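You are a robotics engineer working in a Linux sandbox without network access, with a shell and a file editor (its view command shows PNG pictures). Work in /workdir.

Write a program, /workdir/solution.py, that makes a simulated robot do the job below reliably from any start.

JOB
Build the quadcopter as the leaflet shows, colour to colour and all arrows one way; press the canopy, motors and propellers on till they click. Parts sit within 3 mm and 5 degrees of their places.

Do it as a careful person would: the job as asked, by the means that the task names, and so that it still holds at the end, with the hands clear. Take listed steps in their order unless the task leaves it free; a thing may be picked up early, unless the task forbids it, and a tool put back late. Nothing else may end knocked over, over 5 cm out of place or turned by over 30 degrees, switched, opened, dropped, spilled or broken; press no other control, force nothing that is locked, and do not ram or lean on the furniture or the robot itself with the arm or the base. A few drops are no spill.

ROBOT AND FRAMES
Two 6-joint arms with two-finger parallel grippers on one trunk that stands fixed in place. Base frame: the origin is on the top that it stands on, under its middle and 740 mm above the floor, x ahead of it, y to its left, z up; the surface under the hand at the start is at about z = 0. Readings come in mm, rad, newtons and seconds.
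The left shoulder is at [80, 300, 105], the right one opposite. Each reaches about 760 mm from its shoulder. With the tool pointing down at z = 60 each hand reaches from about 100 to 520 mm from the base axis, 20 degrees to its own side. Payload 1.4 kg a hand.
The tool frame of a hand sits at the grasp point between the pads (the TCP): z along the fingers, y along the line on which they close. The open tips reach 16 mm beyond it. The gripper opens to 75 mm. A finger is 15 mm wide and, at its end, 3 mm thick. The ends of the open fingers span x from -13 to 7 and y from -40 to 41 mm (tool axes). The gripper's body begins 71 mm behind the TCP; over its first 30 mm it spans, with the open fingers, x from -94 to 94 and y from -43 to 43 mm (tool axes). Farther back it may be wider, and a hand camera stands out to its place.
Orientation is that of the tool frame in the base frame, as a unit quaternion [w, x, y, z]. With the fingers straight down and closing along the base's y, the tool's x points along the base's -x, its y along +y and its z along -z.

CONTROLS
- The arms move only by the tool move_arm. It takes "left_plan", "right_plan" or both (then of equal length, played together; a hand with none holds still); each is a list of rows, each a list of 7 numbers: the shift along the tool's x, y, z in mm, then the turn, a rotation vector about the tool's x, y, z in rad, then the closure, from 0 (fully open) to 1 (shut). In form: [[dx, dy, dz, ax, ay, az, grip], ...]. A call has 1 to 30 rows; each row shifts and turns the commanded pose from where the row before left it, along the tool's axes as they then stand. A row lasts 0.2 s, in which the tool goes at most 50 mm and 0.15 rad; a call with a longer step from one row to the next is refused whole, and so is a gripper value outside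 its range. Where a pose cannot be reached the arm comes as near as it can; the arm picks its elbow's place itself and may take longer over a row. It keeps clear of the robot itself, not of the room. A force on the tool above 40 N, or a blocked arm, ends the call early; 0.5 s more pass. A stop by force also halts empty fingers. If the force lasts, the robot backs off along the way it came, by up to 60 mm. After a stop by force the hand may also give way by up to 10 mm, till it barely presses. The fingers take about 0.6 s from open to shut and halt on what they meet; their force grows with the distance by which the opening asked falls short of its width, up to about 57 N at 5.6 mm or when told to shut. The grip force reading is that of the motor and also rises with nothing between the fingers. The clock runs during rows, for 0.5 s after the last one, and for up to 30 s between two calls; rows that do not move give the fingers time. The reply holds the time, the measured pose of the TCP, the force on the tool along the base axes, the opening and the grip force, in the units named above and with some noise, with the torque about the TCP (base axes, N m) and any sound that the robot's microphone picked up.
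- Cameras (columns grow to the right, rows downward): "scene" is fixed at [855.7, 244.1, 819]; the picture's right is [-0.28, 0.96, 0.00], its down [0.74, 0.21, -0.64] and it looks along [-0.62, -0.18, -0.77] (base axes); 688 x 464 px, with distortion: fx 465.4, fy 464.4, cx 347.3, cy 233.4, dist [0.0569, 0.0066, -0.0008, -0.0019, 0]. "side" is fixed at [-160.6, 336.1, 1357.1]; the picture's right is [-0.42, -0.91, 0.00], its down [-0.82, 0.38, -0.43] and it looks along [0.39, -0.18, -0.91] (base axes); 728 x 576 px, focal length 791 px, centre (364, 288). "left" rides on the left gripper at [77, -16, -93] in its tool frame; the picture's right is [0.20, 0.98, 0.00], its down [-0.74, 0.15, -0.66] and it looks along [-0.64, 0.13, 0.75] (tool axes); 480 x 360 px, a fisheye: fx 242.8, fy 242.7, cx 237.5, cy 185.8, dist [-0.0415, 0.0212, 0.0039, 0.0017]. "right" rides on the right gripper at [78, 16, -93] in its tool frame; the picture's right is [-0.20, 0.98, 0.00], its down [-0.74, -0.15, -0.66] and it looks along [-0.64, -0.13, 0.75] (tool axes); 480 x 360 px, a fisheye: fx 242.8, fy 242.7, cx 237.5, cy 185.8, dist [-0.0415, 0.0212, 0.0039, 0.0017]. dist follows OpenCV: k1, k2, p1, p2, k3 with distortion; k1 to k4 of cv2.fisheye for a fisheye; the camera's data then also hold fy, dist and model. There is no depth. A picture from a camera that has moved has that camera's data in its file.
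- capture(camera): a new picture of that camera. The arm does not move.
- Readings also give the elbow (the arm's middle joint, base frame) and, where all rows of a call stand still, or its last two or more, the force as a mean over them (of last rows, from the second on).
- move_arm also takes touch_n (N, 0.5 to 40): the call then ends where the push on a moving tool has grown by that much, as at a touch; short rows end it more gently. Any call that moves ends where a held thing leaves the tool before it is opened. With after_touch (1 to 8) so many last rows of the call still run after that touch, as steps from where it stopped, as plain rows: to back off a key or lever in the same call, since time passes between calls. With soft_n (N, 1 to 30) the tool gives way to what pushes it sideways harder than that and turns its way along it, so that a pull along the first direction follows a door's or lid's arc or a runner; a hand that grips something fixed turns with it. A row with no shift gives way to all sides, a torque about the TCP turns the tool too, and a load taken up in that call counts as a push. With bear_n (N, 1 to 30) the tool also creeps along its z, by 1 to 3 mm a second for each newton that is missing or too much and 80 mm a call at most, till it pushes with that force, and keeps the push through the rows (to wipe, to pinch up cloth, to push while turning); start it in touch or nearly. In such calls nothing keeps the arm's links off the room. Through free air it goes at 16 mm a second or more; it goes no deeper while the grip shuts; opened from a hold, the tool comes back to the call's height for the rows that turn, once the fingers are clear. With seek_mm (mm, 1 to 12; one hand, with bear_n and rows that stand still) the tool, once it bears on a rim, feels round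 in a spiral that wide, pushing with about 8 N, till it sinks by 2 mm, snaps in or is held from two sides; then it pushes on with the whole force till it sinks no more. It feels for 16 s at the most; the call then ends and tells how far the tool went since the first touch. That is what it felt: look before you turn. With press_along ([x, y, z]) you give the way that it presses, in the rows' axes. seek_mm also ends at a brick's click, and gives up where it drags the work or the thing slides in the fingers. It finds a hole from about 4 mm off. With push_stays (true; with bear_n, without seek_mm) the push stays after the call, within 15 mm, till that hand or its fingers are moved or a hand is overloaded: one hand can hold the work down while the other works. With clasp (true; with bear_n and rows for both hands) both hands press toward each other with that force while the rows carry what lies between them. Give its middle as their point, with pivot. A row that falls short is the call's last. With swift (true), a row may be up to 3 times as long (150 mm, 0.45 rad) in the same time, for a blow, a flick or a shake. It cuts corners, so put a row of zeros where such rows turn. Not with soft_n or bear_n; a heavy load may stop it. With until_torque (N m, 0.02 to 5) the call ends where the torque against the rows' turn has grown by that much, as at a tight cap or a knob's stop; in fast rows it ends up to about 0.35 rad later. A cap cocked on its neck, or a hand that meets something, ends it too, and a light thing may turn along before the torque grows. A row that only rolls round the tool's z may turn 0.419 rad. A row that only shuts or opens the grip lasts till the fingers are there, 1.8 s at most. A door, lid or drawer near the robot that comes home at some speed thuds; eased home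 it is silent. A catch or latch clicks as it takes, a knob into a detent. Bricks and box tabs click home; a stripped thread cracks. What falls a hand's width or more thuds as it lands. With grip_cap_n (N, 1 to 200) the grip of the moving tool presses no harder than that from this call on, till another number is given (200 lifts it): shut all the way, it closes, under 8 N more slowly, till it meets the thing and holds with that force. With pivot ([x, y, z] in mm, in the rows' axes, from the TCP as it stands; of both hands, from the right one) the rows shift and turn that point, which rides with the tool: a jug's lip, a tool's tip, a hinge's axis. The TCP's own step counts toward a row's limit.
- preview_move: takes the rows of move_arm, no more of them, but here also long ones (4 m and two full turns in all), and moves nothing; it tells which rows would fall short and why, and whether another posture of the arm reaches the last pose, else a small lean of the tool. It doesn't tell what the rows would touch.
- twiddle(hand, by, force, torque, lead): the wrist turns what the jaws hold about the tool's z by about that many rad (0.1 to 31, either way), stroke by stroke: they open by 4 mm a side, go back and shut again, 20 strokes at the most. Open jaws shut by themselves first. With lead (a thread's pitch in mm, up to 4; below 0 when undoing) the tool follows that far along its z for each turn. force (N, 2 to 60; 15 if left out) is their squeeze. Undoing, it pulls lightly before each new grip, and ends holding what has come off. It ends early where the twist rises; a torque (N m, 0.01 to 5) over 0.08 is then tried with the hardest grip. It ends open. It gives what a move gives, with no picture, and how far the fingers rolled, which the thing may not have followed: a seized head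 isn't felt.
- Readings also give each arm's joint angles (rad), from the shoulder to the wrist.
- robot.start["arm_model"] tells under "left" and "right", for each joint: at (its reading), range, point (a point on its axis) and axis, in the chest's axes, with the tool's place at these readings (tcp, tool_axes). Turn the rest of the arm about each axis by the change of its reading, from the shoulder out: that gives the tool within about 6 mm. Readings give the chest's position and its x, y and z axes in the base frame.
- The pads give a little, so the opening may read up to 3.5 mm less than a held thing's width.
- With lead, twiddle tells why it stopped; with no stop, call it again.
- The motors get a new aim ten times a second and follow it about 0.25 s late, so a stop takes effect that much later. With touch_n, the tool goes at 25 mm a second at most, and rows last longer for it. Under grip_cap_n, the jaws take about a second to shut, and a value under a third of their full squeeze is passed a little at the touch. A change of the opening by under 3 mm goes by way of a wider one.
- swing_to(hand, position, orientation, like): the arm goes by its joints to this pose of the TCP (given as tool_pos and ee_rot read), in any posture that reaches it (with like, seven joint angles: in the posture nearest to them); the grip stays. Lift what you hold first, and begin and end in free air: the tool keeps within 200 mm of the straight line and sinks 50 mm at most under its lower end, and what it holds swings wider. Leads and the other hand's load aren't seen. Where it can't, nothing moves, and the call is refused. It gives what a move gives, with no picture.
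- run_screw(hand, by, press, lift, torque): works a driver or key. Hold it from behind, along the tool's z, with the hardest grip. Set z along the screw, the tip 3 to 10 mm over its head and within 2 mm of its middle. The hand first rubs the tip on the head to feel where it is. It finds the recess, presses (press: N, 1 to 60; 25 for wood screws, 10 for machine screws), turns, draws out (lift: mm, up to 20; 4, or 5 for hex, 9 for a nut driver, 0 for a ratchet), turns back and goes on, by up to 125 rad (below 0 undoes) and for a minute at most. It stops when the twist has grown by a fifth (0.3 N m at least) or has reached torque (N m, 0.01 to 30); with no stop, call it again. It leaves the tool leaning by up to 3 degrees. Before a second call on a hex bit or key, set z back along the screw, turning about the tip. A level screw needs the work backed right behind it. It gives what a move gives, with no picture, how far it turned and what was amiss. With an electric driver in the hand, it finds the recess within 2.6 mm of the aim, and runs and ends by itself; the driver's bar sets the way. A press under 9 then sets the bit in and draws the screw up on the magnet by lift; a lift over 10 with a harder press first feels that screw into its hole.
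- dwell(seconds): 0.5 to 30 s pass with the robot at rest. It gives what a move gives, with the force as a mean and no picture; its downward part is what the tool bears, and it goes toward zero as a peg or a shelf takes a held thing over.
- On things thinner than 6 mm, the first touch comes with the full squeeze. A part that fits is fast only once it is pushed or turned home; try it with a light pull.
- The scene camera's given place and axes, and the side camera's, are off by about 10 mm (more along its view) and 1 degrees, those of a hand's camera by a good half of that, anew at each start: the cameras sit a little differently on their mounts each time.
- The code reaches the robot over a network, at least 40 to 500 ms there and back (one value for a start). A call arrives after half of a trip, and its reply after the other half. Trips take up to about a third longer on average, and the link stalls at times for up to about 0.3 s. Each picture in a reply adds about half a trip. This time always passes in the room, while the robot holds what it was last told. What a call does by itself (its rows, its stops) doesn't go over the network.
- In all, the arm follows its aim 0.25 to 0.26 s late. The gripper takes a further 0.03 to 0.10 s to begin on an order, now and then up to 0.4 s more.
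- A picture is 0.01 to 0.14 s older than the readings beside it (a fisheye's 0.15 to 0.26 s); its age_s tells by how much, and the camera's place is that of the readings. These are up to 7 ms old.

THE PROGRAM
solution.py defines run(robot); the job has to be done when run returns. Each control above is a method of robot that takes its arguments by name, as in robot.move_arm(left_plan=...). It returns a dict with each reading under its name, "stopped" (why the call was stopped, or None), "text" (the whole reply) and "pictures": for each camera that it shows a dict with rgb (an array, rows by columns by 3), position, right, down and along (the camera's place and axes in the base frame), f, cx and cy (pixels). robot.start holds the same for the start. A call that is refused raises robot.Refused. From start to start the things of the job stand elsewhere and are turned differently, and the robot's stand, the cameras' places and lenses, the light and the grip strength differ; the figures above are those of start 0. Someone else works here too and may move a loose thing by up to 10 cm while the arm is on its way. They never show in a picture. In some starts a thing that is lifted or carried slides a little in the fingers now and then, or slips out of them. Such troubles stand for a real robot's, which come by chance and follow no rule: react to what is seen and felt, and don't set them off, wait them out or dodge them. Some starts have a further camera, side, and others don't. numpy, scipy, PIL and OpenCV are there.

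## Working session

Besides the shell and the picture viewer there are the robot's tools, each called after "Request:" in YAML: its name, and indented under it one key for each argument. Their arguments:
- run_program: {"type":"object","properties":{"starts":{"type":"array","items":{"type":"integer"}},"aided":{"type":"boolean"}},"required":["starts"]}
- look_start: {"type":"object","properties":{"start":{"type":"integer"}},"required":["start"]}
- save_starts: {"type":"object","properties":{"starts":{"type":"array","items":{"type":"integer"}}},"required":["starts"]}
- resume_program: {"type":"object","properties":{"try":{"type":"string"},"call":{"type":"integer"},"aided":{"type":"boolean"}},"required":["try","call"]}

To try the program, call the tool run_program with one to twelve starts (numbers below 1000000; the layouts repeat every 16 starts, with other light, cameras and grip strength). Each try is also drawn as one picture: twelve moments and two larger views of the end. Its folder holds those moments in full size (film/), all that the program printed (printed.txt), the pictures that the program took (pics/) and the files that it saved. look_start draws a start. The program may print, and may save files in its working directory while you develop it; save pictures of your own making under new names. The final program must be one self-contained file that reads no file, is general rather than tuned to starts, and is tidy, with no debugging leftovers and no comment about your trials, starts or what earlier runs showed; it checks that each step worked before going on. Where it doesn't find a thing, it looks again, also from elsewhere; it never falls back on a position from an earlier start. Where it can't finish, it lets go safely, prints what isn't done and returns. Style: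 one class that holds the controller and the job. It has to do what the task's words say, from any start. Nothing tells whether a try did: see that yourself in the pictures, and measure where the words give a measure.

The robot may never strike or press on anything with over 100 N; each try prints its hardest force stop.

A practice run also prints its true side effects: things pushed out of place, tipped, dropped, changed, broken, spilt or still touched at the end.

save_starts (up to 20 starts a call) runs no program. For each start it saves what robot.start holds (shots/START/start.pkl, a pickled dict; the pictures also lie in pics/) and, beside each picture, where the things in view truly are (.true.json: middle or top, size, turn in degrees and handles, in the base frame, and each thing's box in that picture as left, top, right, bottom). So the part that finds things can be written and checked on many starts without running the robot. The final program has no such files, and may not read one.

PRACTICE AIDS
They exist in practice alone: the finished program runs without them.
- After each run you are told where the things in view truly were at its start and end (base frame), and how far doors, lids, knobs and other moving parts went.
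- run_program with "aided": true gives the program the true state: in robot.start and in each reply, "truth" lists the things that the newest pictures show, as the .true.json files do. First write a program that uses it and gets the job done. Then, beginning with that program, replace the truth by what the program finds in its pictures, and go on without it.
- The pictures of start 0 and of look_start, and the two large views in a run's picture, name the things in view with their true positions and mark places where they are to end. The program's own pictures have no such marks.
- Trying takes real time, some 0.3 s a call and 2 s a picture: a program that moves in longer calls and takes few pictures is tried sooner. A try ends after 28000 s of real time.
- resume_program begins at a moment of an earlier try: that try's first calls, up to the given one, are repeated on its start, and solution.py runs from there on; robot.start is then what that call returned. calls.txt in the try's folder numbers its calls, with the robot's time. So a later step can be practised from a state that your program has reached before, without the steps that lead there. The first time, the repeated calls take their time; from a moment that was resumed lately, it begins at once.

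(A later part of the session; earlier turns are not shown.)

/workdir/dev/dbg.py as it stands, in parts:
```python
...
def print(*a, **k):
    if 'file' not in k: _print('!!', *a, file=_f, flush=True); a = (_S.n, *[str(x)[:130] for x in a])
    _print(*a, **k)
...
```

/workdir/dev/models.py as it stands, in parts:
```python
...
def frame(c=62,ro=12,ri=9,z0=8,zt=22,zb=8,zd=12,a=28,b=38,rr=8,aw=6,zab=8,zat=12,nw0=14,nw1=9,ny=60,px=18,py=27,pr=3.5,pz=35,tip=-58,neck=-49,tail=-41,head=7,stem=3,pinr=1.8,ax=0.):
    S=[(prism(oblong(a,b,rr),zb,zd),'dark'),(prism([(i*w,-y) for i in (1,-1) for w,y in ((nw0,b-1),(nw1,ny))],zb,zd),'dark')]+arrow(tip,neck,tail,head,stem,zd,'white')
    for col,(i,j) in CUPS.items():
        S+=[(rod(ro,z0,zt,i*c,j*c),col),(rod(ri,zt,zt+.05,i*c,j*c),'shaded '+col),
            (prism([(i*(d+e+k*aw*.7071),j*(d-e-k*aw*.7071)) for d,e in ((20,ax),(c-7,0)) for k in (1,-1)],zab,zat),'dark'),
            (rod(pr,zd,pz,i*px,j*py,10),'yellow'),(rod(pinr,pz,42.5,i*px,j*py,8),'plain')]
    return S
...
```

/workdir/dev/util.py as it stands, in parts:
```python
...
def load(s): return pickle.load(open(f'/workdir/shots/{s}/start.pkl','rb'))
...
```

Request:
run_program:
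  starts: [148,149,151,152,153,154,155,156,157,158,159,160]

```text
start 148: the program ran to its end; ended at 865 s after 478 calls; force stops 0; side effects: none; picture: runs/037_start148/film.png
truly, at the start (base frame, mm): quadcopter frame middle [312.0, -16.0, 22.0], turned -77.0 degrees; flight battery middle [507.0, 237.0, 9.0], turned -77.0 degrees; flight board middle [360.0, 167.0, 14.0], turned 78.0 degrees; canopy middle [390.0, -255.0, 26.0], turned -90.0 degrees; red motor middle [177.0, -99.0, 15.0], turned 19.0 degrees; green motor middle [423.0, -180.0, 19.0], turned -176.0 degrees; yellow motor middle [190.0, 178.0, 15.0], turned 27.0 degrees; blue motor middle [194.0, 51.0, 15.0], turned -76.0 degrees; red propeller middle [435.0, -16.0, 8.0], turned -95.0 degrees; green propeller middle [213.0, -362.0, 8.0], turned -55.0 degrees; yellow propeller middle [257.0, 323.0, 8.0], turned 7.0 degrees; blue propeller middle [465.0, -172.0, 8.0], turned -82.0 degrees; second quadcopter tray middle [330.0, -255.0, 6.0], turned -90.0 degrees; first quadcopter tray middle [330.0, 195.0, 6.0], turned -90.0 degrees; purple plug middle [536.0, 401.0, 7.0], turned 90.0 degrees; yellow plug middle [538.0, 517.0, 7.0], turned 90.0 degrees
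truly, at the end (base frame, mm): quadcopter frame middle [309.0, -17.0, 22.0], turned -77.0 degrees; flight battery middle [308.0, -17.0, 25.0], turned -77.0 degrees; flight board middle [308.0, -17.0, 43.0], turned -77.0 degrees; canopy middle [309.0, -17.0, 38.0], turned -77.0 degrees; red motor middle [234.0, 29.0, 31.0], turned 24.0 degrees; green motor middle [262.0, -91.0, 31.0], turned 140.0 degrees; yellow motor middle [355.0, 58.0, 31.0], turned -16.0 degrees; blue motor middle [383.0, -63.0, 31.0], turned -56.0 degrees; red propeller middle [234.0, 29.0, 47.0], turned -122.0 degrees; green propeller middle [262.0, -91.0, 47.0], turned 43.0 degrees; yellow propeller middle [355.0, 58.0, 47.0], turned -114.0 degrees; blue propeller middle [383.0, -63.0, 47.0], turned -77.0 degrees; second quadcopter tray middle [330.0, -255.0, 6.0], turned -90.0 degrees; first quadcopter tray middle [330.0, 195.0, 6.0], turned -90.0 degrees; wiring chart middle [286.0, 720.0, 133.0], turned 90.0 degrees; purple lead middle [648.0, 430.0, 3.0]
The quadcopter is built.

start 149: the program ran to its end; ended at 1034 s after 535 calls; force stops 0; side effects: none; picture: runs/037_start149/film.png
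truly, at the start (base frame, mm): quadcopter frame middle [346.0, 7.0, 22.0], turned -13.0 degrees; flight battery middle [191.0, 196.0, 9.0], turned -176.0 degrees; flight board middle [390.0, 285.0, 19.0], turned -90.0 degrees; canopy middle [313.0, -221.0, 26.0], turned 162.0 degrees; red motor middle [466.0, 336.0, 15.0], turned -10.0 degrees; green motor middle [158.0, -31.0, 15.0], turned 19.0 degrees; yellow motor middle [209.0, 131.0, 15.0], turned -50.0 degrees; blue motor middle [176.0, -210.0, 15.0], turned -7.0 degrees; red propeller middle [337.0, 229.0, 12.0], turned 156.0 degrees; green propeller middle [239.0, -268.0, 12.0], turned -107.0 degrees; yellow propeller middle [333.0, 351.0, 9.0], turned 75.0 degrees; blue propeller middle [213.0, -47.0, 8.0], turned -125.0 degrees; first quadcopter tray middle [330.0, 245.0, 6.0], turned -90.0 degrees; second quadcopter tray middle [330.0, -205.0, 6.0], turned -90.0 degrees; purple plug middle [536.0, 451.0, 7.0], turned 90.0 degrees; purple plug middle [536.0, 509.0, 7.0], turned 90.0 degrees
truly, at the end (base frame, mm): quadcopter frame middle [345.0, 6.0, 22.0], turned -14.0 degrees; flight battery middle [344.0, 7.0, 25.0], turned 166.0 degrees; flight board middle [345.0, 6.0, 43.0], turned -13.0 degrees; canopy middle [345.0, 6.0, 38.0], turned -14.0 degrees; red motor middle [270.0, -39.0, 31.0], turned -160.0 degrees; green motor middle [390.0, -68.0, 31.0], turned 38.0 degrees; yellow motor middle [299.0, 81.0, 31.0], turned -55.0 degrees; blue motor middle [419.0, 52.0, 31.0], turned 45.0 degrees; red propeller middle [270.0, -39.0, 47.0], turned 166.0 degrees; green propeller middle [390.0, -68.0, 47.0], turned -73.0 degrees; yellow propeller middle [299.0, 81.0, 47.0], turned -43.0 degrees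; blue propeller middle [419.0, 52.0, 47.0], turned -74.0 degrees; first quadcopter tray middle [330.0, 245.0, 6.0], turned -90.0 degrees; second quadcopter tray middle [330.0, -205.0, 6.0], turned -90.0 degrees; purple plug middle [536.0, 451.0, 7.0], turned 90.0 degrees; purple plug middle [536.0, 509.0, 7.0], turned 90.0 degrees
The quadcopter is built.

start 151: the program ran to its end; ended at 1022 s after 606 calls; force stops 0; side effects: none; picture: runs/037_start151/film.png
truly, at the start (base frame, mm): quadcopter frame middle [341.0, 53.0, 22.0], turned -92.0 degrees; flight battery middle [382.0, 229.0, 13.0], turned -54.0 degrees; flight board middle [298.0, 194.0, 16.0], turned -116.0 degrees; canopy middle [181.0, 71.0, 22.0], turned 1.0 degrees; red motor middle [237.0, 439.0, 15.0], turned -156.0 degrees; green motor middle [404.0, -79.0, 19.0], turned -77.0 degrees; yellow motor middle [234.0, 177.0, 15.0], turned -104.0 degrees; blue motor middle [143.0, -55.0, 15.0], turned -162.0 degrees; red propeller middle [558.0, 389.0, 8.0], turned -73.0 degrees; green propeller middle [229.0, -242.0, 9.0], turned 92.0 degrees; yellow propeller middle [134.0, 215.0, 8.0], turned 62.0 degrees; blue propeller middle [399.0, -156.0, 12.0], turned -50.0 degrees; first quadcopter tray middle [330.0, 295.0, 6.0], turned -90.0 degrees; second quadcopter tray middle [339.0, -144.0, 6.0], turned -93.0 degrees; purple plug middle [536.0, 501.0, 7.0], turned 90.0 degrees; purple plug middle [536.0, 559.0, 7.0], turned 90.0 degrees
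truly, at the end (base frame, mm): quadcopter frame middle [341.0, 51.0, 22.0], turned -92.0 degrees; flight battery middle [340.0, 51.0, 25.0], turned -92.0 degrees; flight board middle [341.0, 51.0, 43.0], turned -92.0 degrees; canopy middle [341.0, 51.0, 38.0], turned -92.0 degrees; red motor middle [281.0, 115.0, 31.0], turned -170.0 degrees; green motor middle [277.0, -9.0, 31.0], turned -110.0 degrees; yellow motor middle [405.0, 111.0, 31.0], turned -153.0 degrees; blue motor middle [401.0, -13.0, 31.0], turned -158.0 degrees; red propeller middle [281.0, 115.0, 47.0], turned -32.0 degrees; green propeller middle [277.0, -9.0, 47.0], turned 59.0 degrees; yellow propeller middle [405.0, 111.0, 47.0], turned -107.0 degrees; blue propeller middle [401.0, -13.0, 47.0], turned 73.0 degrees; first quadcopter tray middle [330.0, 295.0, 6.0], turned -90.0 degrees; second quadcopter tray middle [339.0, -144.0, 6.0], turned -93.0 degrees; purple plug middle [536.0, 501.0, 7.0], turned 90.0 degrees; purple plug middle [536.0, 559.0, 7.0], turned 90.0 degrees
red motor: the red motor is not where it was last seen
The quadcopter is built.

start 152: the program ran to its end; ended at 927 s after 503 calls; force stops 0; side effects: none; picture: runs/037_start152/film.png
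truly, at the start (base frame, mm): quadcopter frame middle [352.0, -13.0, 22.0], turned -88.0 degrees; flight battery middle [327.0, 202.0, 13.0], turned 31.0 degrees; flight board middle [182.0, 171.0, 7.0], turned -1.0 degrees; canopy middle [390.0, -255.0, 26.0], turned -90.0 degrees; red motor middle [161.0, -41.0, 15.0], turned 11.0 degrees; green motor middle [464.0, -32.0, 15.0], turned 88.0 degrees; yellow motor middle [239.0, 201.0, 19.0], turned -169.0 degrees; blue motor middle [173.0, -273.0, 15.0], turned -128.0 degrees; red propeller middle [496.0, 303.0, 8.0], turned -97.0 degrees; green propeller middle [474.0, -273.0, 8.0], turned -105.0 degrees; yellow propeller middle [166.0, 40.0, 8.0], turned 52.0 degrees; blue propeller middle [158.0, -87.0, 8.0], turned 177.0 degrees; second quadcopter tray middle [330.0, -255.0, 6.0], turned -90.0 degrees; first quadcopter tray middle [319.0, 196.0, 6.0], turned -89.0 degrees; purple plug middle [536.0, 401.0, 7.0], turned 90.0 degrees; purple plug middle [536.0, 459.0, 7.0], turned 90.0 degrees
truly, at the end (base frame, mm): quadcopter frame middle [350.0, -12.0, 22.0], turned -87.0 degrees; flight battery middle [351.0, -12.0, 25.0], turned 93.0 degrees; flight board middle [351.0, -12.0, 43.0], turned -87.0 degrees; canopy middle [350.0, -12.0, 38.0], turned -87.0 degrees; red motor middle [286.0, 47.0, 31.0], turned 31.0 degrees; green motor middle [291.0, -77.0, 31.0], turned 65.0 degrees; yellow motor middle [410.0, 52.0, 31.0], turned 120.0 degrees; blue motor middle [415.0, -71.0, 31.0], turned 20.0 degrees; red propeller middle [286.0, 47.0, 47.0], turned -43.0 degrees; green propeller middle [291.0, -77.0, 47.0], turned -147.0 degrees; yellow propeller middle [410.0, 52.0, 47.0], turned 57.0 degrees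; blue propeller middle [415.0, -71.0, 47.0], turned -72.0 degrees; second quadcopter tray middle [330.0, -255.0, 6.0], turned -90.0 degrees; first quadcopter tray middle [319.0, 196.0, 6.0], turned -89.0 degrees; purple plug middle [536.0, 401.0, 7.0], turned 90.0 degrees; purple plug middle [536.0, 459.0, 7.0], turned 90.0 degrees
red propeller: the red propeller is not where it was last seen
The quadcopter is built.

start 153: the program ran to its end; ended at 778 s after 490 calls; force stops 0; side effects: none; picture: runs/037_start153/film.png
truly, at the start (base frame, mm): quadcopter frame middle [281.0, 81.0, 22.0], turned 14.0 degrees; flight battery middle [329.0, 288.0, 13.0], turned 176.0 degrees; flight board middle [170.0, 338.0, 7.0], turned 152.0 degrees; canopy middle [436.0, 111.0, 22.0], turned 134.0 degrees; red motor middle [273.0, 415.0, 15.0], turned 127.0 degrees; green motor middle [428.0, 9.0, 15.0], turned 125.0 degrees; yellow motor middle [178.0, 229.0, 15.0], turned 104.0 degrees; blue motor middle [165.0, -63.0, 15.0], turned 153.0 degrees; red propeller middle [269.0, 284.0, 12.0], turned -101.0 degrees; green propeller middle [426.0, -235.0, 12.0], turned -156.0 degrees; yellow propeller middle [566.0, 318.0, 8.0], turned 99.0 degrees; blue propeller middle [278.0, -275.0, 8.0], turned 15.0 degrees; first quadcopter tray middle [330.0, 295.0, 6.0], turned -90.0 degrees; second quadcopter tray middle [330.0, -155.0, 6.0], turned -90.0 degrees; purple plug middle [536.0, 501.0, 7.0], turned 90.0 degrees; purple plug middle [536.0, 559.0, 7.0], turned 90.0 degrees
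truly, at the end (base frame, mm): quadcopter frame middle [279.0, 81.0, 22.0], turned 14.0 degrees; flight battery middle [278.0, 81.0, 25.0], turned -166.0 degrees; flight board middle [278.0, 82.0, 43.0], turned 14.0 degrees; canopy middle [279.0, 81.0, 38.0], turned 14.0 degrees; red motor middle [234.0, 6.0, 31.0], turned 68.0 degrees; green motor middle [354.0, 36.0, 31.0], turned 145.0 degrees; yellow motor middle [203.0, 126.0, 31.0], turned 167.0 degrees; blue motor middle [323.0, 157.0, 31.0], turned -156.0 degrees; red propeller middle [234.0, 6.0, 47.0], turned 119.0 degrees; green propeller middle [354.0, 36.0, 47.0], turned -136.0 degrees; yellow propeller middle [203.0, 126.0, 47.0], turned -46.0 degrees; blue propeller middle [323.0, 157.0, 47.0], turned 59.0 degrees; first quadcopter tray middle [330.0, 295.0, 6.0], turned -90.0 degrees; second quadcopter tray middle [330.0, -155.0, 6.0], turned -90.0 degrees; purple plug middle [536.0, 501.0, 7.0], turned 90.0 degrees; purple plug middle [536.0, 559.0, 7.0], turned 90.0 degrees
The quadcopter is built.

start 154: the program ran to its end; ended at 922 s after 497 calls; force stops 0; side effects: none; picture: runs/037_start154/film.png
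truly, at the start (base frame, mm): quadcopter frame middle [235.0, -24.0, 22.0], turned 91.0 degrees; flight battery middle [457.0, 305.0, 9.0], turned 5.0 degrees; flight board middle [424.0, -2.0, 7.0], turned -15.0 degrees; canopy middle [390.0, -255.0, 26.0], turned -90.0 degrees; red motor middle [144.0, 148.0, 15.0], turned 103.0 degrees; green motor middle [268.0, -231.0, 19.0], turned 31.0 degrees; yellow motor middle [256.0, 341.0, 15.0], turned -113.0 degrees; blue motor middle [398.0, -149.0, 15.0], turned 133.0 degrees; red propeller middle [292.0, 270.0, 12.0], turned 107.0 degrees; green propeller middle [402.0, -85.0, 8.0], turned -143.0 degrees; yellow propeller middle [357.0, 278.0, 12.0], turned -1.0 degrees; blue propeller middle [374.0, -334.0, 12.0], turned 28.0 degrees; second quadcopter tray middle [330.0, -255.0, 6.0], turned -90.0 degrees; first quadcopter tray middle [330.0, 195.0, 6.0], turned -90.0 degrees; purple plug middle [536.0, 401.0, 7.0], turned 90.0 degrees; purple plug middle [536.0, 459.0, 7.0], turned 90.0 degrees
truly, at the end (base frame, mm): quadcopter frame middle [234.0, -23.0, 22.0], turned 91.0 degrees; flight battery middle [235.0, -23.0, 25.0], turned 91.0 degrees; flight board middle [234.0, -23.0, 43.0], turned 91.0 degrees; canopy middle [234.0, -23.0, 38.0], turned 91.0 degrees; red motor middle [298.0, -84.0, 31.0], turned 128.0 degrees; green motor middle [295.0, 40.0, 31.0], turned 77.0 degrees; yellow motor middle [174.0, -86.0, 31.0], turned 157.0 degrees; blue motor middle [171.0, 38.0, 31.0], turned 129.0 degrees; red propeller middle [298.0, -84.0, 47.0], turned 121.0 degrees; green propeller middle [295.0, 40.0, 47.0], turned -134.0 degrees; yellow propeller middle [174.0, -86.0, 47.0], turned -104.0 degrees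; blue propeller middle [171.0, 38.0, 47.0], turned 77.0 degrees; second quadcopter tray middle [330.0, -255.0, 6.0], turned -90.0 degrees; first quadcopter tray middle [330.0, 193.0, 6.0], turned -90.0 degrees; purple plug middle [536.0, 401.0, 7.0], turned 90.0 degrees; purple plug middle [536.0, 459.0, 7.0], turned 90.0 degrees
The quadcopter is built.

start 155: the program ran to its end; ended at 1084 s after 596 calls; force stops 0; side effects: none; picture: runs/037_start155/film.png
truly, at the start (base frame, mm): quadcopter frame middle [222.0, 92.0, 22.0], turned 88.0 degrees; flight battery middle [73.0, 92.0, 9.0], turned -146.0 degrees; flight board middle [386.0, 434.0, 17.0], turned 160.0 degrees; canopy middle [364.0, 62.0, 22.0], turned 40.0 degrees; red motor middle [166.0, 245.0, 19.0], turned -132.0 degrees; green motor middle [80.0, 36.0, 15.0], turned 85.0 degrees; yellow motor middle [266.0, 386.0, 19.0], turned -40.0 degrees; blue motor middle [257.0, -48.0, 15.0], turned 163.0 degrees; red propeller middle [141.0, 375.0, 7.0], turned 97.0 degrees; green propeller middle [185.0, -173.0, 12.0], turned 172.0 degrees; yellow propeller middle [372.0, 340.0, 12.0], turned 20.0 degrees; blue propeller middle [369.0, -141.0, 12.0], turned 153.0 degrees; first quadcopter tray middle [269.0, 318.0, 6.0], turned -96.0 degrees; second quadcopter tray middle [280.0, -155.0, 6.0], turned -90.0 degrees; purple plug middle [486.0, 501.0, 7.0], turned 90.0 degrees; purple plug middle [486.0, 559.0, 7.0], turned 90.0 degrees
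truly, at the end (base frame, mm): quadcopter frame middle [220.0, 95.0, 22.0], turned 88.0 degrees; flight battery middle [221.0, 95.0, 25.0], turned -92.0 degrees; flight board middle [220.0, 95.0, 43.0], turned 88.0 degrees; canopy middle [220.0, 95.0, 38.0], turned 88.0 degrees; red motor middle [280.0, 31.0, 31.0], turned 101.0 degrees; green motor middle [285.0, 155.0, 31.0], turned 52.0 degrees; yellow motor middle [156.0, 35.0, 31.0], turned -86.0 degrees; blue motor middle [161.0, 159.0, 31.0], turned -163.0 degrees; red propeller middle [280.0, 31.0, 47.0], turned -168.0 degrees; green propeller middle [285.0, 155.0, 47.0], turned -32.0 degrees; yellow propeller middle [156.0, 35.0, 47.0], turned -61.0 degrees; blue propeller middle [161.0, 159.0, 47.0], turned -121.0 degrees; first quadcopter tray middle [269.0, 318.0, 6.0], turned -96.0 degrees; second quadcopter tray middle [280.0, -155.0, 6.0], turned -90.0 degrees; purple plug middle [486.0, 501.0, 7.0], turned 90.0 degrees; purple plug middle [486.0, 559.0, 7.0], turned 90.0 degrees
The quadcopter is built.

start 156: the program ran to its end; ended at 856 s after 501 calls; force stops 0; side effects: none; picture: runs/037_start156/film.png
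truly, at the start (base frame, mm): quadcopter frame middle [344.0, 50.0, 22.0], turned 77.0 degrees; flight battery middle [187.0, 57.0, 9.0], turned 166.0 degrees; flight board middle [442.0, 388.0, 18.0], turned 90.0 degrees; canopy middle [386.0, -189.0, 26.0], turned 171.0 degrees; red motor middle [472.0, 81.0, 15.0], turned -21.0 degrees; green motor middle [249.0, -312.0, 15.0], turned 119.0 degrees; yellow motor middle [421.0, 180.0, 15.0], turned -131.0 degrees; blue motor middle [474.0, -35.0, 15.0], turned 110.0 degrees; red propeller middle [307.0, 223.0, 12.0], turned -45.0 degrees; green propeller middle [158.0, -150.0, 8.0], turned -79.0 degrees; yellow propeller middle [211.0, 248.0, 8.0], turned -78.0 degrees; blue propeller middle [274.0, -196.0, 12.0], turned -153.0 degrees; first quadcopter tray middle [340.0, 311.0, 6.0], turned -86.0 degrees; second quadcopter tray middle [330.0, -155.0, 6.0], turned -90.0 degrees; purple plug middle [536.0, 501.0, 7.0], turned 90.0 degrees; purple plug middle [536.0, 559.0, 7.0], turned 90.0 degrees
truly, at the end (base frame, mm): quadcopter frame middle [344.0, 49.0, 22.0], turned 77.0 degrees; flight battery middle [344.0, 49.0, 25.0], turned -102.0 degrees; flight board middle [344.0, 49.0, 43.0], turned 77.0 degrees; canopy middle [344.0, 49.0, 38.0], turned 77.0 degrees; red motor middle [391.0, -25.0, 31.0], turned -24.0 degrees; green motor middle [418.0, 96.0, 31.0], turned -165.0 degrees; yellow motor middle [270.0, 2.0, 31.0], turned -112.0 degrees; blue motor middle [297.0, 123.0, 31.0], turned 129.0 degrees; red propeller middle [391.0, -25.0, 47.0], turned -57.0 degrees; green propeller middle [418.0, 96.0, 47.0], turned -72.0 degrees; yellow propeller middle [270.0, 2.0, 47.0], turned -58.0 degrees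; blue propeller middle [297.0, 123.0, 47.0], turned -103.0 degrees; first quadcopter tray middle [340.0, 310.0, 6.0], turned -86.0 degrees; second quadcopter tray middle [330.0, -158.0, 6.0], turned -89.0 degrees; purple plug middle [536.0, 501.0, 7.0], turned 90.0 degrees; purple plug middle [536.0, 559.0, 7.0], turned 90.0 degrees
The quadcopter is built.

start 157: the program ran to its end; ended at 914 s after 497 calls; force stops 0; side effects: none; picture: runs/037_start157/film.png
truly, at the start (base frame, mm): quadcopter frame middle [354.0, -24.0, 22.0], turned -94.0 degrees; flight battery middle [169.0, 285.0, 9.0], turned 95.0 degrees; flight board middle [339.0, 120.0, 17.0], turned -2.0 degrees; canopy middle [400.0, -224.0, 26.0], turned -7.0 degrees; red motor middle [210.0, 189.0, 15.0], turned -151.0 degrees; green motor middle [402.0, -132.0, 15.0], turned 96.0 degrees; yellow motor middle [311.0, 382.0, 15.0], turned -79.0 degrees; blue motor middle [243.0, -211.0, 19.0], turned 8.0 degrees; red propeller middle [148.0, 7.0, 8.0], turned 47.0 degrees; green propeller middle [209.0, -128.0, 8.0], turned -79.0 degrees; yellow propeller middle [519.0, 247.0, 8.0], turned -18.0 degrees; blue propeller middle [121.0, -116.0, 8.0], turned 71.0 degrees; second quadcopter tray middle [330.0, -255.0, 6.0], turned -90.0 degrees; first quadcopter tray middle [330.0, 195.0, 6.0], turned -90.0 degrees; purple plug middle [536.0, 401.0, 7.0], turned 90.0 degrees; quadcopter leaflet middle [574.0, -150.0, 133.0], turned -87.0 degrees
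truly, at the end (base frame, mm): quadcopter frame middle [354.0, -25.0, 22.0], turned -94.0 degrees; flight battery middle [354.0, -25.0, 25.0], turned -93.0 degrees; flight board middle [354.0, -25.0, 43.0], turned -94.0 degrees; canopy middle [354.0, -25.0, 38.0], turned -94.0 degrees; red motor middle [296.0, 41.0, 31.0], turned 180.0 degrees; green motor middle [288.0, -82.0, 31.0], turned 68.0 degrees; yellow motor middle [420.0, 33.0, 31.0], turned -174.0 degrees; blue motor middle [412.0, -91.0, 31.0], turned 60.0 degrees; red propeller middle [296.0, 41.0, 47.0], turned 86.0 degrees; green propeller middle [288.0, -82.0, 47.0], turned -124.0 degrees; yellow propeller middle [420.0, 33.0, 47.0], turned -34.0 degrees; blue propeller middle [412.0, -91.0, 47.0], turned 86.0 degrees; second quadcopter tray middle [330.0, -255.0, 6.0], turned -90.0 degrees; first quadcopter tray middle [330.0, 195.0, 6.0], turned -90.0 degrees; purple plug middle [536.0, 401.0, 7.0], turned 90.0 degrees; quadcopter leaflet middle [574.0, -150.0, 133.0], turned -87.0 degrees
The quadcopter is built.

start 158: the program ran to its end; ended at 974 s after 521 calls; force stops 0; side effects: none; picture: runs/037_start158/film.png
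truly, at the start (base frame, mm): quadcopter frame middle [328.0, -48.0, 22.0], turned -178.0 degrees; flight battery middle [340.0, 67.0, 9.0], turned -176.0 degrees; flight board middle [140.0, 179.0, 7.0], turned -60.0 degrees; canopy middle [409.0, -273.0, 26.0], turned -180.0 degrees; red motor middle [339.0, 121.0, 19.0], turned -130.0 degrees; green motor middle [222.0, -48.0, 15.0], turned -67.0 degrees; yellow motor middle [454.0, 207.0, 15.0], turned -58.0 degrees; blue motor middle [461.0, -52.0, 15.0], turned 170.0 degrees; red propeller middle [174.0, 37.0, 8.0], turned -85.0 degrees; green propeller middle [183.0, -129.0, 8.0], turned -111.0 degrees; yellow propeller middle [337.0, 192.0, 12.0], turned 135.0 degrees; blue propeller middle [341.0, -170.0, 12.0], turned -23.0 degrees; second quadcopter tray middle [330.0, -255.0, 6.0], turned -90.0 degrees; first quadcopter tray middle [294.0, 208.0, 6.0], turned -96.0 degrees; purple plug middle [536.0, 459.0, 7.0], turned 90.0 degrees; yellow plug middle [538.0, 517.0, 7.0], turned 90.0 degrees
truly, at the end (base frame, mm): quadcopter frame middle [327.0, -45.0, 22.0], turned -178.0 degrees; flight battery middle [327.0, -45.0, 25.0], turned -178.0 degrees; flight board middle [327.0, -46.0, 43.0], turned -178.0 degrees; canopy middle [327.0, -45.0, 38.0], turned -178.0 degrees; red motor middle [386.0, 19.0, 31.0], turned 143.0 degrees; green motor middle [262.0, 14.0, 31.0], turned -58.0 degrees; yellow motor middle [391.0, -105.0, 31.0], turned -107.0 degrees; blue motor middle [267.0, -110.0, 31.0], turned 148.0 degrees; red propeller middle [386.0, 19.0, 47.0], turned -73.0 degrees; green propeller middle [262.0, 14.0, 47.0], turned -118.0 degrees; yellow propeller middle [391.0, -105.0, 47.0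], turned 122.0 degrees; blue propeller middle [267.0, -110.0, 47.0], turned 48.0 degrees; second quadcopter tray middle [330.0, -254.0, 6.0], turned -90.0 degrees; first quadcopter tray middle [294.0, 208.0, 6.0], turned -96.0 degrees; purple plug middle [536.0, 459.0, 7.0], turned 90.0 degrees; yellow plug middle [538.0, 517.0, 7.0], turned 90.0 degrees
The quadcopter is built.

start 159: the program ran to its end; ended at 948 s after 581 calls; force stops 0; side effects: none; picture: runs/037_start159/film.png
truly, at the start (base frame, mm): quadcopter frame middle [354.0, -97.0, 22.0], turned 105.0 degrees; flight battery middle [248.0, 155.0, 13.0], turned 155.0 degrees; flight board middle [355.0, 84.0, 17.0], turned -102.0 degrees; canopy middle [285.0, -265.0, 26.0], turned -112.0 degrees; red motor middle [438.0, 122.0, 15.0], turned -30.0 degrees; green motor middle [206.0, -285.0, 19.0], turned -87.0 degrees; yellow motor middle [181.0, 220.0, 19.0], turned -24.0 degrees; blue motor middle [483.0, -344.0, 15.0], turned 88.0 degrees; red propeller middle [84.0, 112.0, 8.0], turned 162.0 degrees; green propeller middle [133.0, -50.0, 8.0], turned 137.0 degrees; yellow propeller middle [523.0, 191.0, 8.0], turned -180.0 degrees; blue propeller middle [108.0, -152.0, 8.0], turned 29.0 degrees; purple plug middle [486.0, 351.0, 7.0], turned 90.0 degrees; second quadcopter tray middle [280.0, -305.0, 6.0], turned -90.0 degrees; purple plug middle [486.0, 409.0, 7.0], turned 90.0 degrees; yellow plug middle [488.0, 467.0, 7.0], turned 90.0 degrees
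truly, at the end (base frame, mm): quadcopter frame middle [355.0, -98.0, 22.0], turned 104.0 degrees; flight battery middle [355.0, -98.0, 25.0], turned 103.0 degrees; flight board middle [355.0, -98.0, 43.0], turned 104.0 degrees; canopy middle [355.0, -98.0, 38.0], turned 104.0 degrees; red motor middle [430.0, -144.0, 31.0], turned -48.0 degrees; green motor middle [401.0, -23.0, 31.0], turned 63.0 degrees; yellow motor middle [309.0, -173.0, 31.0], turned -64.0 degrees; blue motor middle [280.0, -52.0, 31.0], turned 61.0 degrees; red propeller middle [430.0, -144.0, 47.0], turned 74.0 degrees; green propeller middle [401.0, -23.0, 47.0], turned 74.0 degrees; yellow propeller middle [309.0, -173.0, 47.0], turned 119.0 degrees; blue propeller middle [280.0, -52.0, 47.0], turned 29.0 degrees; second quadcopter tray middle [280.0, -305.0, 6.0], turned -90.0 degrees; first quadcopter tray middle [263.0, 147.0, 6.0], turned -86.0 degrees; purple plug middle [486.0, 351.0, 7.0], turned 90.0 degrees; purple plug middle [486.0, 409.0, 7.0], turned 90.0 degrees
blue motor: the blue motor is not where it was last seen
blue motor: the blue motor is not where it was last seen
The quadcopter is built.

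start 160: the program ran to its end; ended at 810 s after 499 calls; force stops 0; side effects: none; picture: runs/037_start160/film.png
truly, at the start (base frame, mm): quadcopter frame middle [394.0, 91.0, 22.0], turned 166.0 degrees; flight battery middle [252.0, 66.0, 9.0], turned 91.0 degrees; flight board middle [492.0, 355.0, 7.0], turned 68.0 degrees; canopy middle [141.0, -16.0, 22.0], turned -13.0 degrees; red motor middle [466.0, 214.0, 15.0], turned 61.0 degrees; green motor middle [416.0, -127.0, 19.0], turned -4.0 degrees; yellow motor middle [432.0, 422.0, 15.0], turned 72.0 degrees; blue motor middle [276.0, -209.0, 19.0], turned 109.0 degrees; red propeller middle [237.0, 132.0, 8.0], turned 30.0 degrees; green propeller middle [164.0, -171.0, 8.0], turned 48.0 degrees; yellow propeller middle [150.0, 191.0, 8.0], turned 172.0 degrees; blue propeller middle [420.0, -207.0, 12.0], turned -36.0 degrees; first quadcopter tray middle [282.0, 316.0, 6.0], turned -99.0 degrees; second quadcopter tray middle [339.0, -146.0, 6.0], turned -91.0 degrees; purple plug middle [536.0, 501.0, 7.0], turned 90.0 degrees; purple plug middle [536.0, 559.0, 7.0], turned 90.0 degrees
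truly, at the end (base frame, mm): quadcopter frame middle [394.0, 91.0, 22.0], turned 167.0 degrees; flight battery middle [394.0, 90.0, 25.0], turned -14.0 degrees; canopy middle [394.0, 91.0, 38.0], turned 167.0 degrees; red motor middle [469.0, 137.0, 31.0], turned 43.0 degrees; green motor middle [348.0, 165.0, 31.0], turned 10.0 degrees; yellow motor middle [440.0, 16.0, 31.0], turned -3.0 degrees; blue motor middle [320.0, 45.0, 31.0], turned 74.0 degrees; red propeller middle [469.0, 137.0, 47.0], turned -119.0 degrees; green propeller middle [348.0, 165.0, 47.0], turned 152.0 degrees; yellow propeller middle [440.0, 16.0, 47.0], turned 32.0 degrees; blue propeller middle [320.0, 45.0, 47.0], turned 47.0 degrees; first quadcopter tray middle [282.0, 316.0, 6.0], turned -99.0 degrees; second quadcopter tray middle [339.0, -146.0, 6.0], turned -91.0 degrees; purple plug middle [536.0, 501.0, 7.0], turned 90.0 degrees; purple plug middle [536.0, 559.0, 7.0], turned 90.0 degrees; yellow plug middle [538.0, 617.0, 7.0], turned 90.0 degrees
The quadcopter is built.
```

```bash
cd /workdir; ls runs/037_start160 runs/037_start160/film; ls runs/037_start160/pics | grep png | head -60 | tr '\n' ' '; echo; sed -n '1,3p;95,100p' runs/037_start160/calls.txt | cut -c1-200
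python - <<'E'
import numpy as np
# true end poses as reported: frame(x,y,yaw), battery, board, canopy, motors r g y b (propellers were listed at the same x, y)
D={148:[(309,-17,-77),(308,-17,-77),(308,-17,-77),(309,-17,-77),(234,29),(262,-91),(355,58),(383,-63)],
149:[(345,6,-14),(344,7,166),(345,6,-13),(345,6,-14),(270,-39),(390,-68),(299,81),(419,52)],
151:[(341,51,-92),(340,51,-92),(341,51,-92),(341,51,-92),(281,115),(277,-9),(405,111),(401,-13)],
152:[(350,-12,-87),(351,-12,93),(351,-12,-87),(350,-12,-87),(286,47),(291,-77),(410,52),(415,-71)],
153:[(279,81,14),(278,81,-166),(278,82,14),(279,81,14),(234,6),(354,36),(203,126),(323,157)],
154:[(234,-23,91),(235,-23,91),(234,-23,91),(234,-23,91),(298,-84),(295,40),(174,-86),(171,38)],
155:[(220,95,88),(221,95,-92),(220,95,88),(220,95,88),(280,31),(285,155),(156,35),(161,159)],
156:[(344,49,77),(344,49,-102),(344,49,77),(344,49,77),(391,-25),(418,96),(270,2),(297,123)],
157:[(354,-25,-94),(354,-25,-93),(354,-25,-94),(354,-25,-94),(296,41),(288,-82),(420,33),(412,-91)],
158:[(327,-45,-178),(327,-45,-178),(327,-46,-178),(327,-45,-178),(386,19),(262,14),(391,-105),(267,-110)],
159:[(355,-98,104),(355,-98,103),(355,-98,104),(355,-98,104),(430,-144),(401,-23),(309,-173),(280,-52)],
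160:[(394,91,167),(394,90,-14),None,(394,91,167),(469,137),(348,165),(440,16),(320,45)]}
cups=[-62-62j,62-62j,-62+62j,62+62j]
for s,(f,*p) in D.items():
    c=complex(*f[:2]); r=np.exp(1j*np.radians(f[2]))
    d=[abs(complex(*q[:2])-c) for q in p[:3] if q]+[abs(complex(*q)-c-r*k) for q,k in zip(p[3:],cups)]
    a=[abs((p[0][2]-f[2]+90)%180-90)]+[abs((q[2]-f[2]+180)%360-180) for q in p[1:3] if q]
    print(s,'worst mm %.1f'%max(d),'worst deg',max(a))
E
```

```text
runs/037_start160:
calls.txt
film
film.png
pics
printed.txt
solution.py

runs/037_start160/film:
00_0s.png
01_36s.png
02_63s.png
03_100s.png
04_147s.png
05_186s.png
06_266s.png
07_330s.png
08_459s.png
09_632s.png
10_701s.png
11_810s.png
000_left.png 000_right.png 000_scene.png 000_side.png 007_left.png 012_left.png 017_left.png 022_left.png 026_left.png 031_left.png 036_left.png 040_left.png 045_left.png 052_right.png 057_right.png 062_right.png 066_right.png 071_right.png 076_right.png 080_right.png 085_right.png 090_right.png 099_left.png 101_left.png 106_left.png 111_left.png 113_left.png 127_left.png 135_left.png 141_left.png 143_left.png 148_left.png 153_left.png 156_left.png 166_left.png 173_left.png 178_left.png 181_left.png 185_left.png 191_left.png 193_left.png 205_left.png 212_left.png 214_left.png 220_left.png 224_left.png 228_left.png 243_left.png 249_left.png 252_left.png 265_left.png 267_left.png 274_left.png 279_left.png 281_left.png 291_left.png 296_left.png 298_left.png 302_left.png 308_left.png 
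1 2.5 s move_arm
2 3.3 s swing_to
3 3.3 s preview_move
95 119.6 s capture
96 123.9 s move_arm
97 127.7 s move_arm
98 131.4 s move_arm
99 134.2 s move_arm
100 135.5 s move_arm
148 worst mm 1.0 worst deg 0
149 worst mm 1.4 worst deg 1
151 worst mm 1.0 worst deg 0
152 worst mm 1.8 worst deg 0
153 worst mm 1.4 worst deg 0
154 worst mm 1.0 worst deg 0
155 worst mm 1.0 worst deg 0
156 worst mm 0.6 worst deg 1
157 worst mm 0.6 worst deg 1
158 worst mm 1.2 worst deg 0
159 worst mm 0.9 worst deg 1
160 worst mm 1.0 worst deg 1
```

View /workdir/runs/037_start160/film.png

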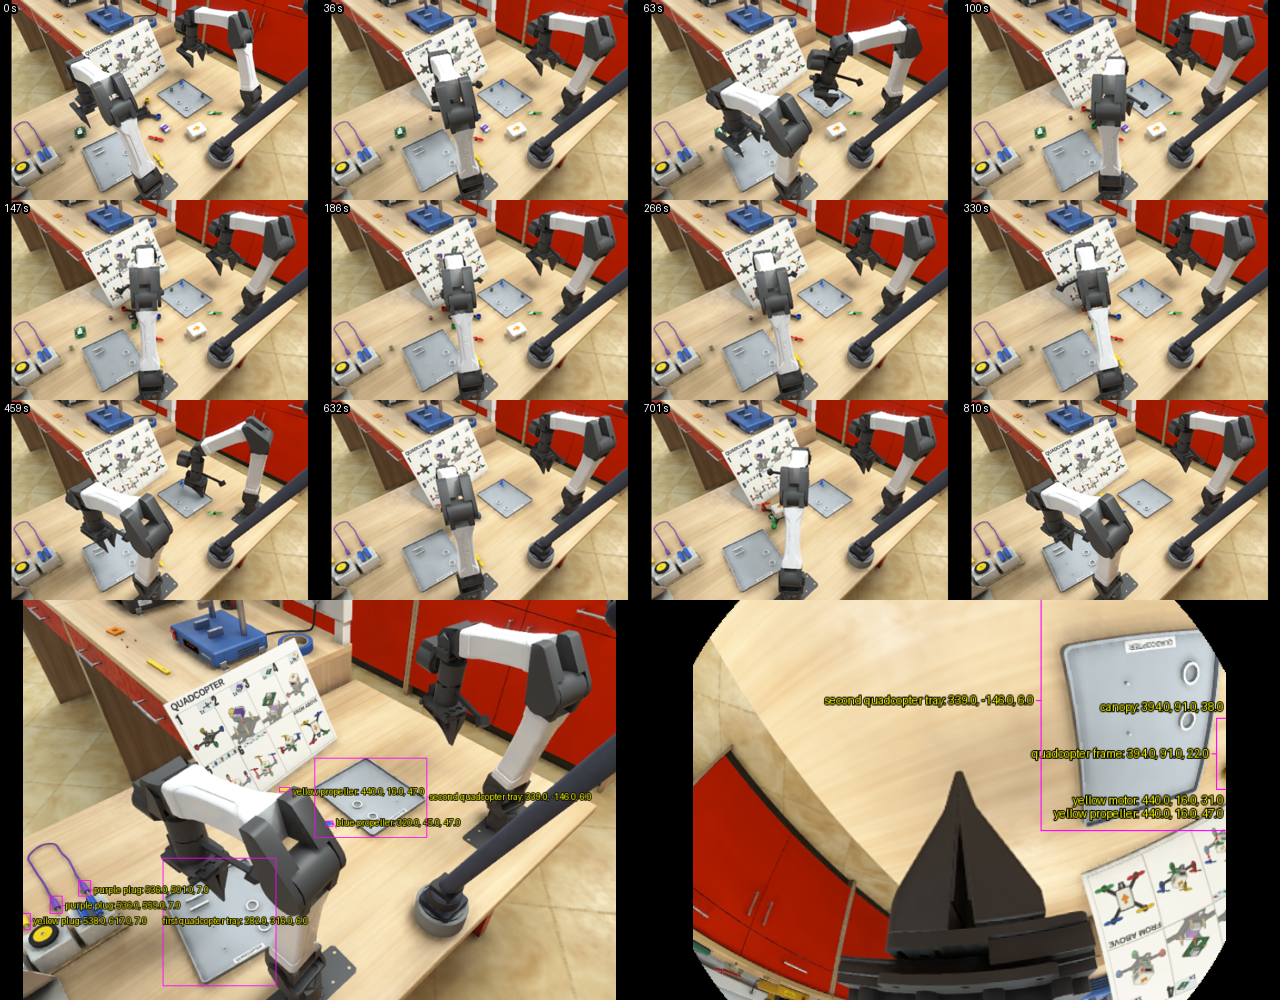

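```bash
cd /workdir; python - <<'E'
import cv2,numpy as np,glob,json,os
def tile(f,t):
    im=cv2.imread(f)[:300]; cv2.putText(im,t,(5,20),0,.6,(0,0,0),3); cv2.putText(im,t,(5,20),0,.6,(255,255,255),1); return im
fs=sorted(glob.glob('runs/037_start160/pics/*.png'))
sel=['runs/037_start160/pics/178_left.png','runs/037_start160/pics/191_left.png',fs[-2],fs[-1]]
i=[k for k,f in enumerate(fs) if '156_' in f][0]
sel=fs[i:i+4]+fs[-2:]
ims=[tile(f,os.path.basename(f)) for f in sel]
cv2.imwrite('v/a.png',np.vstack([np.hstack(ims[:3]),np.hstack(ims[3:])]))
rows=[]
for s,p in ((151,(237,439)),(152,(496,303)),(159,(483,-344))):
    out=[]
    fs=sorted(glob.glob(f'runs/037_start{s}/pics/*.png'))
    for k,f in enumerate(fs):
        if int(os.path.basename(f)[:3])<110: continue
        j=json.load(open(f[:-4]+'.json')); pos=np.array(j['position'])
        if np.hypot(*(pos[:2]-p))<105: out.append(k)
    print(s,[os.path.basename(fs[k]) for k in out])
    k=out[0]; rows.append(np.hstack([tile(f,f'{s} '+os.path.basename(f)) for f in fs[k:k+4]]))
cv2.imwrite('v/b.png',np.vstack(rows))
E
```

```text
151 ['230_left.png', '233_left.png', '236_left.png', '241_left.png', '243_left.png', '248_left.png']
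152 ['368_left.png', '370_left.png', '373_left.png', '379_left.png']
159 ['380_right.png', '382_right.png', '385_right.png', '407_right.png', '409_right.png', '413_right.png']
```

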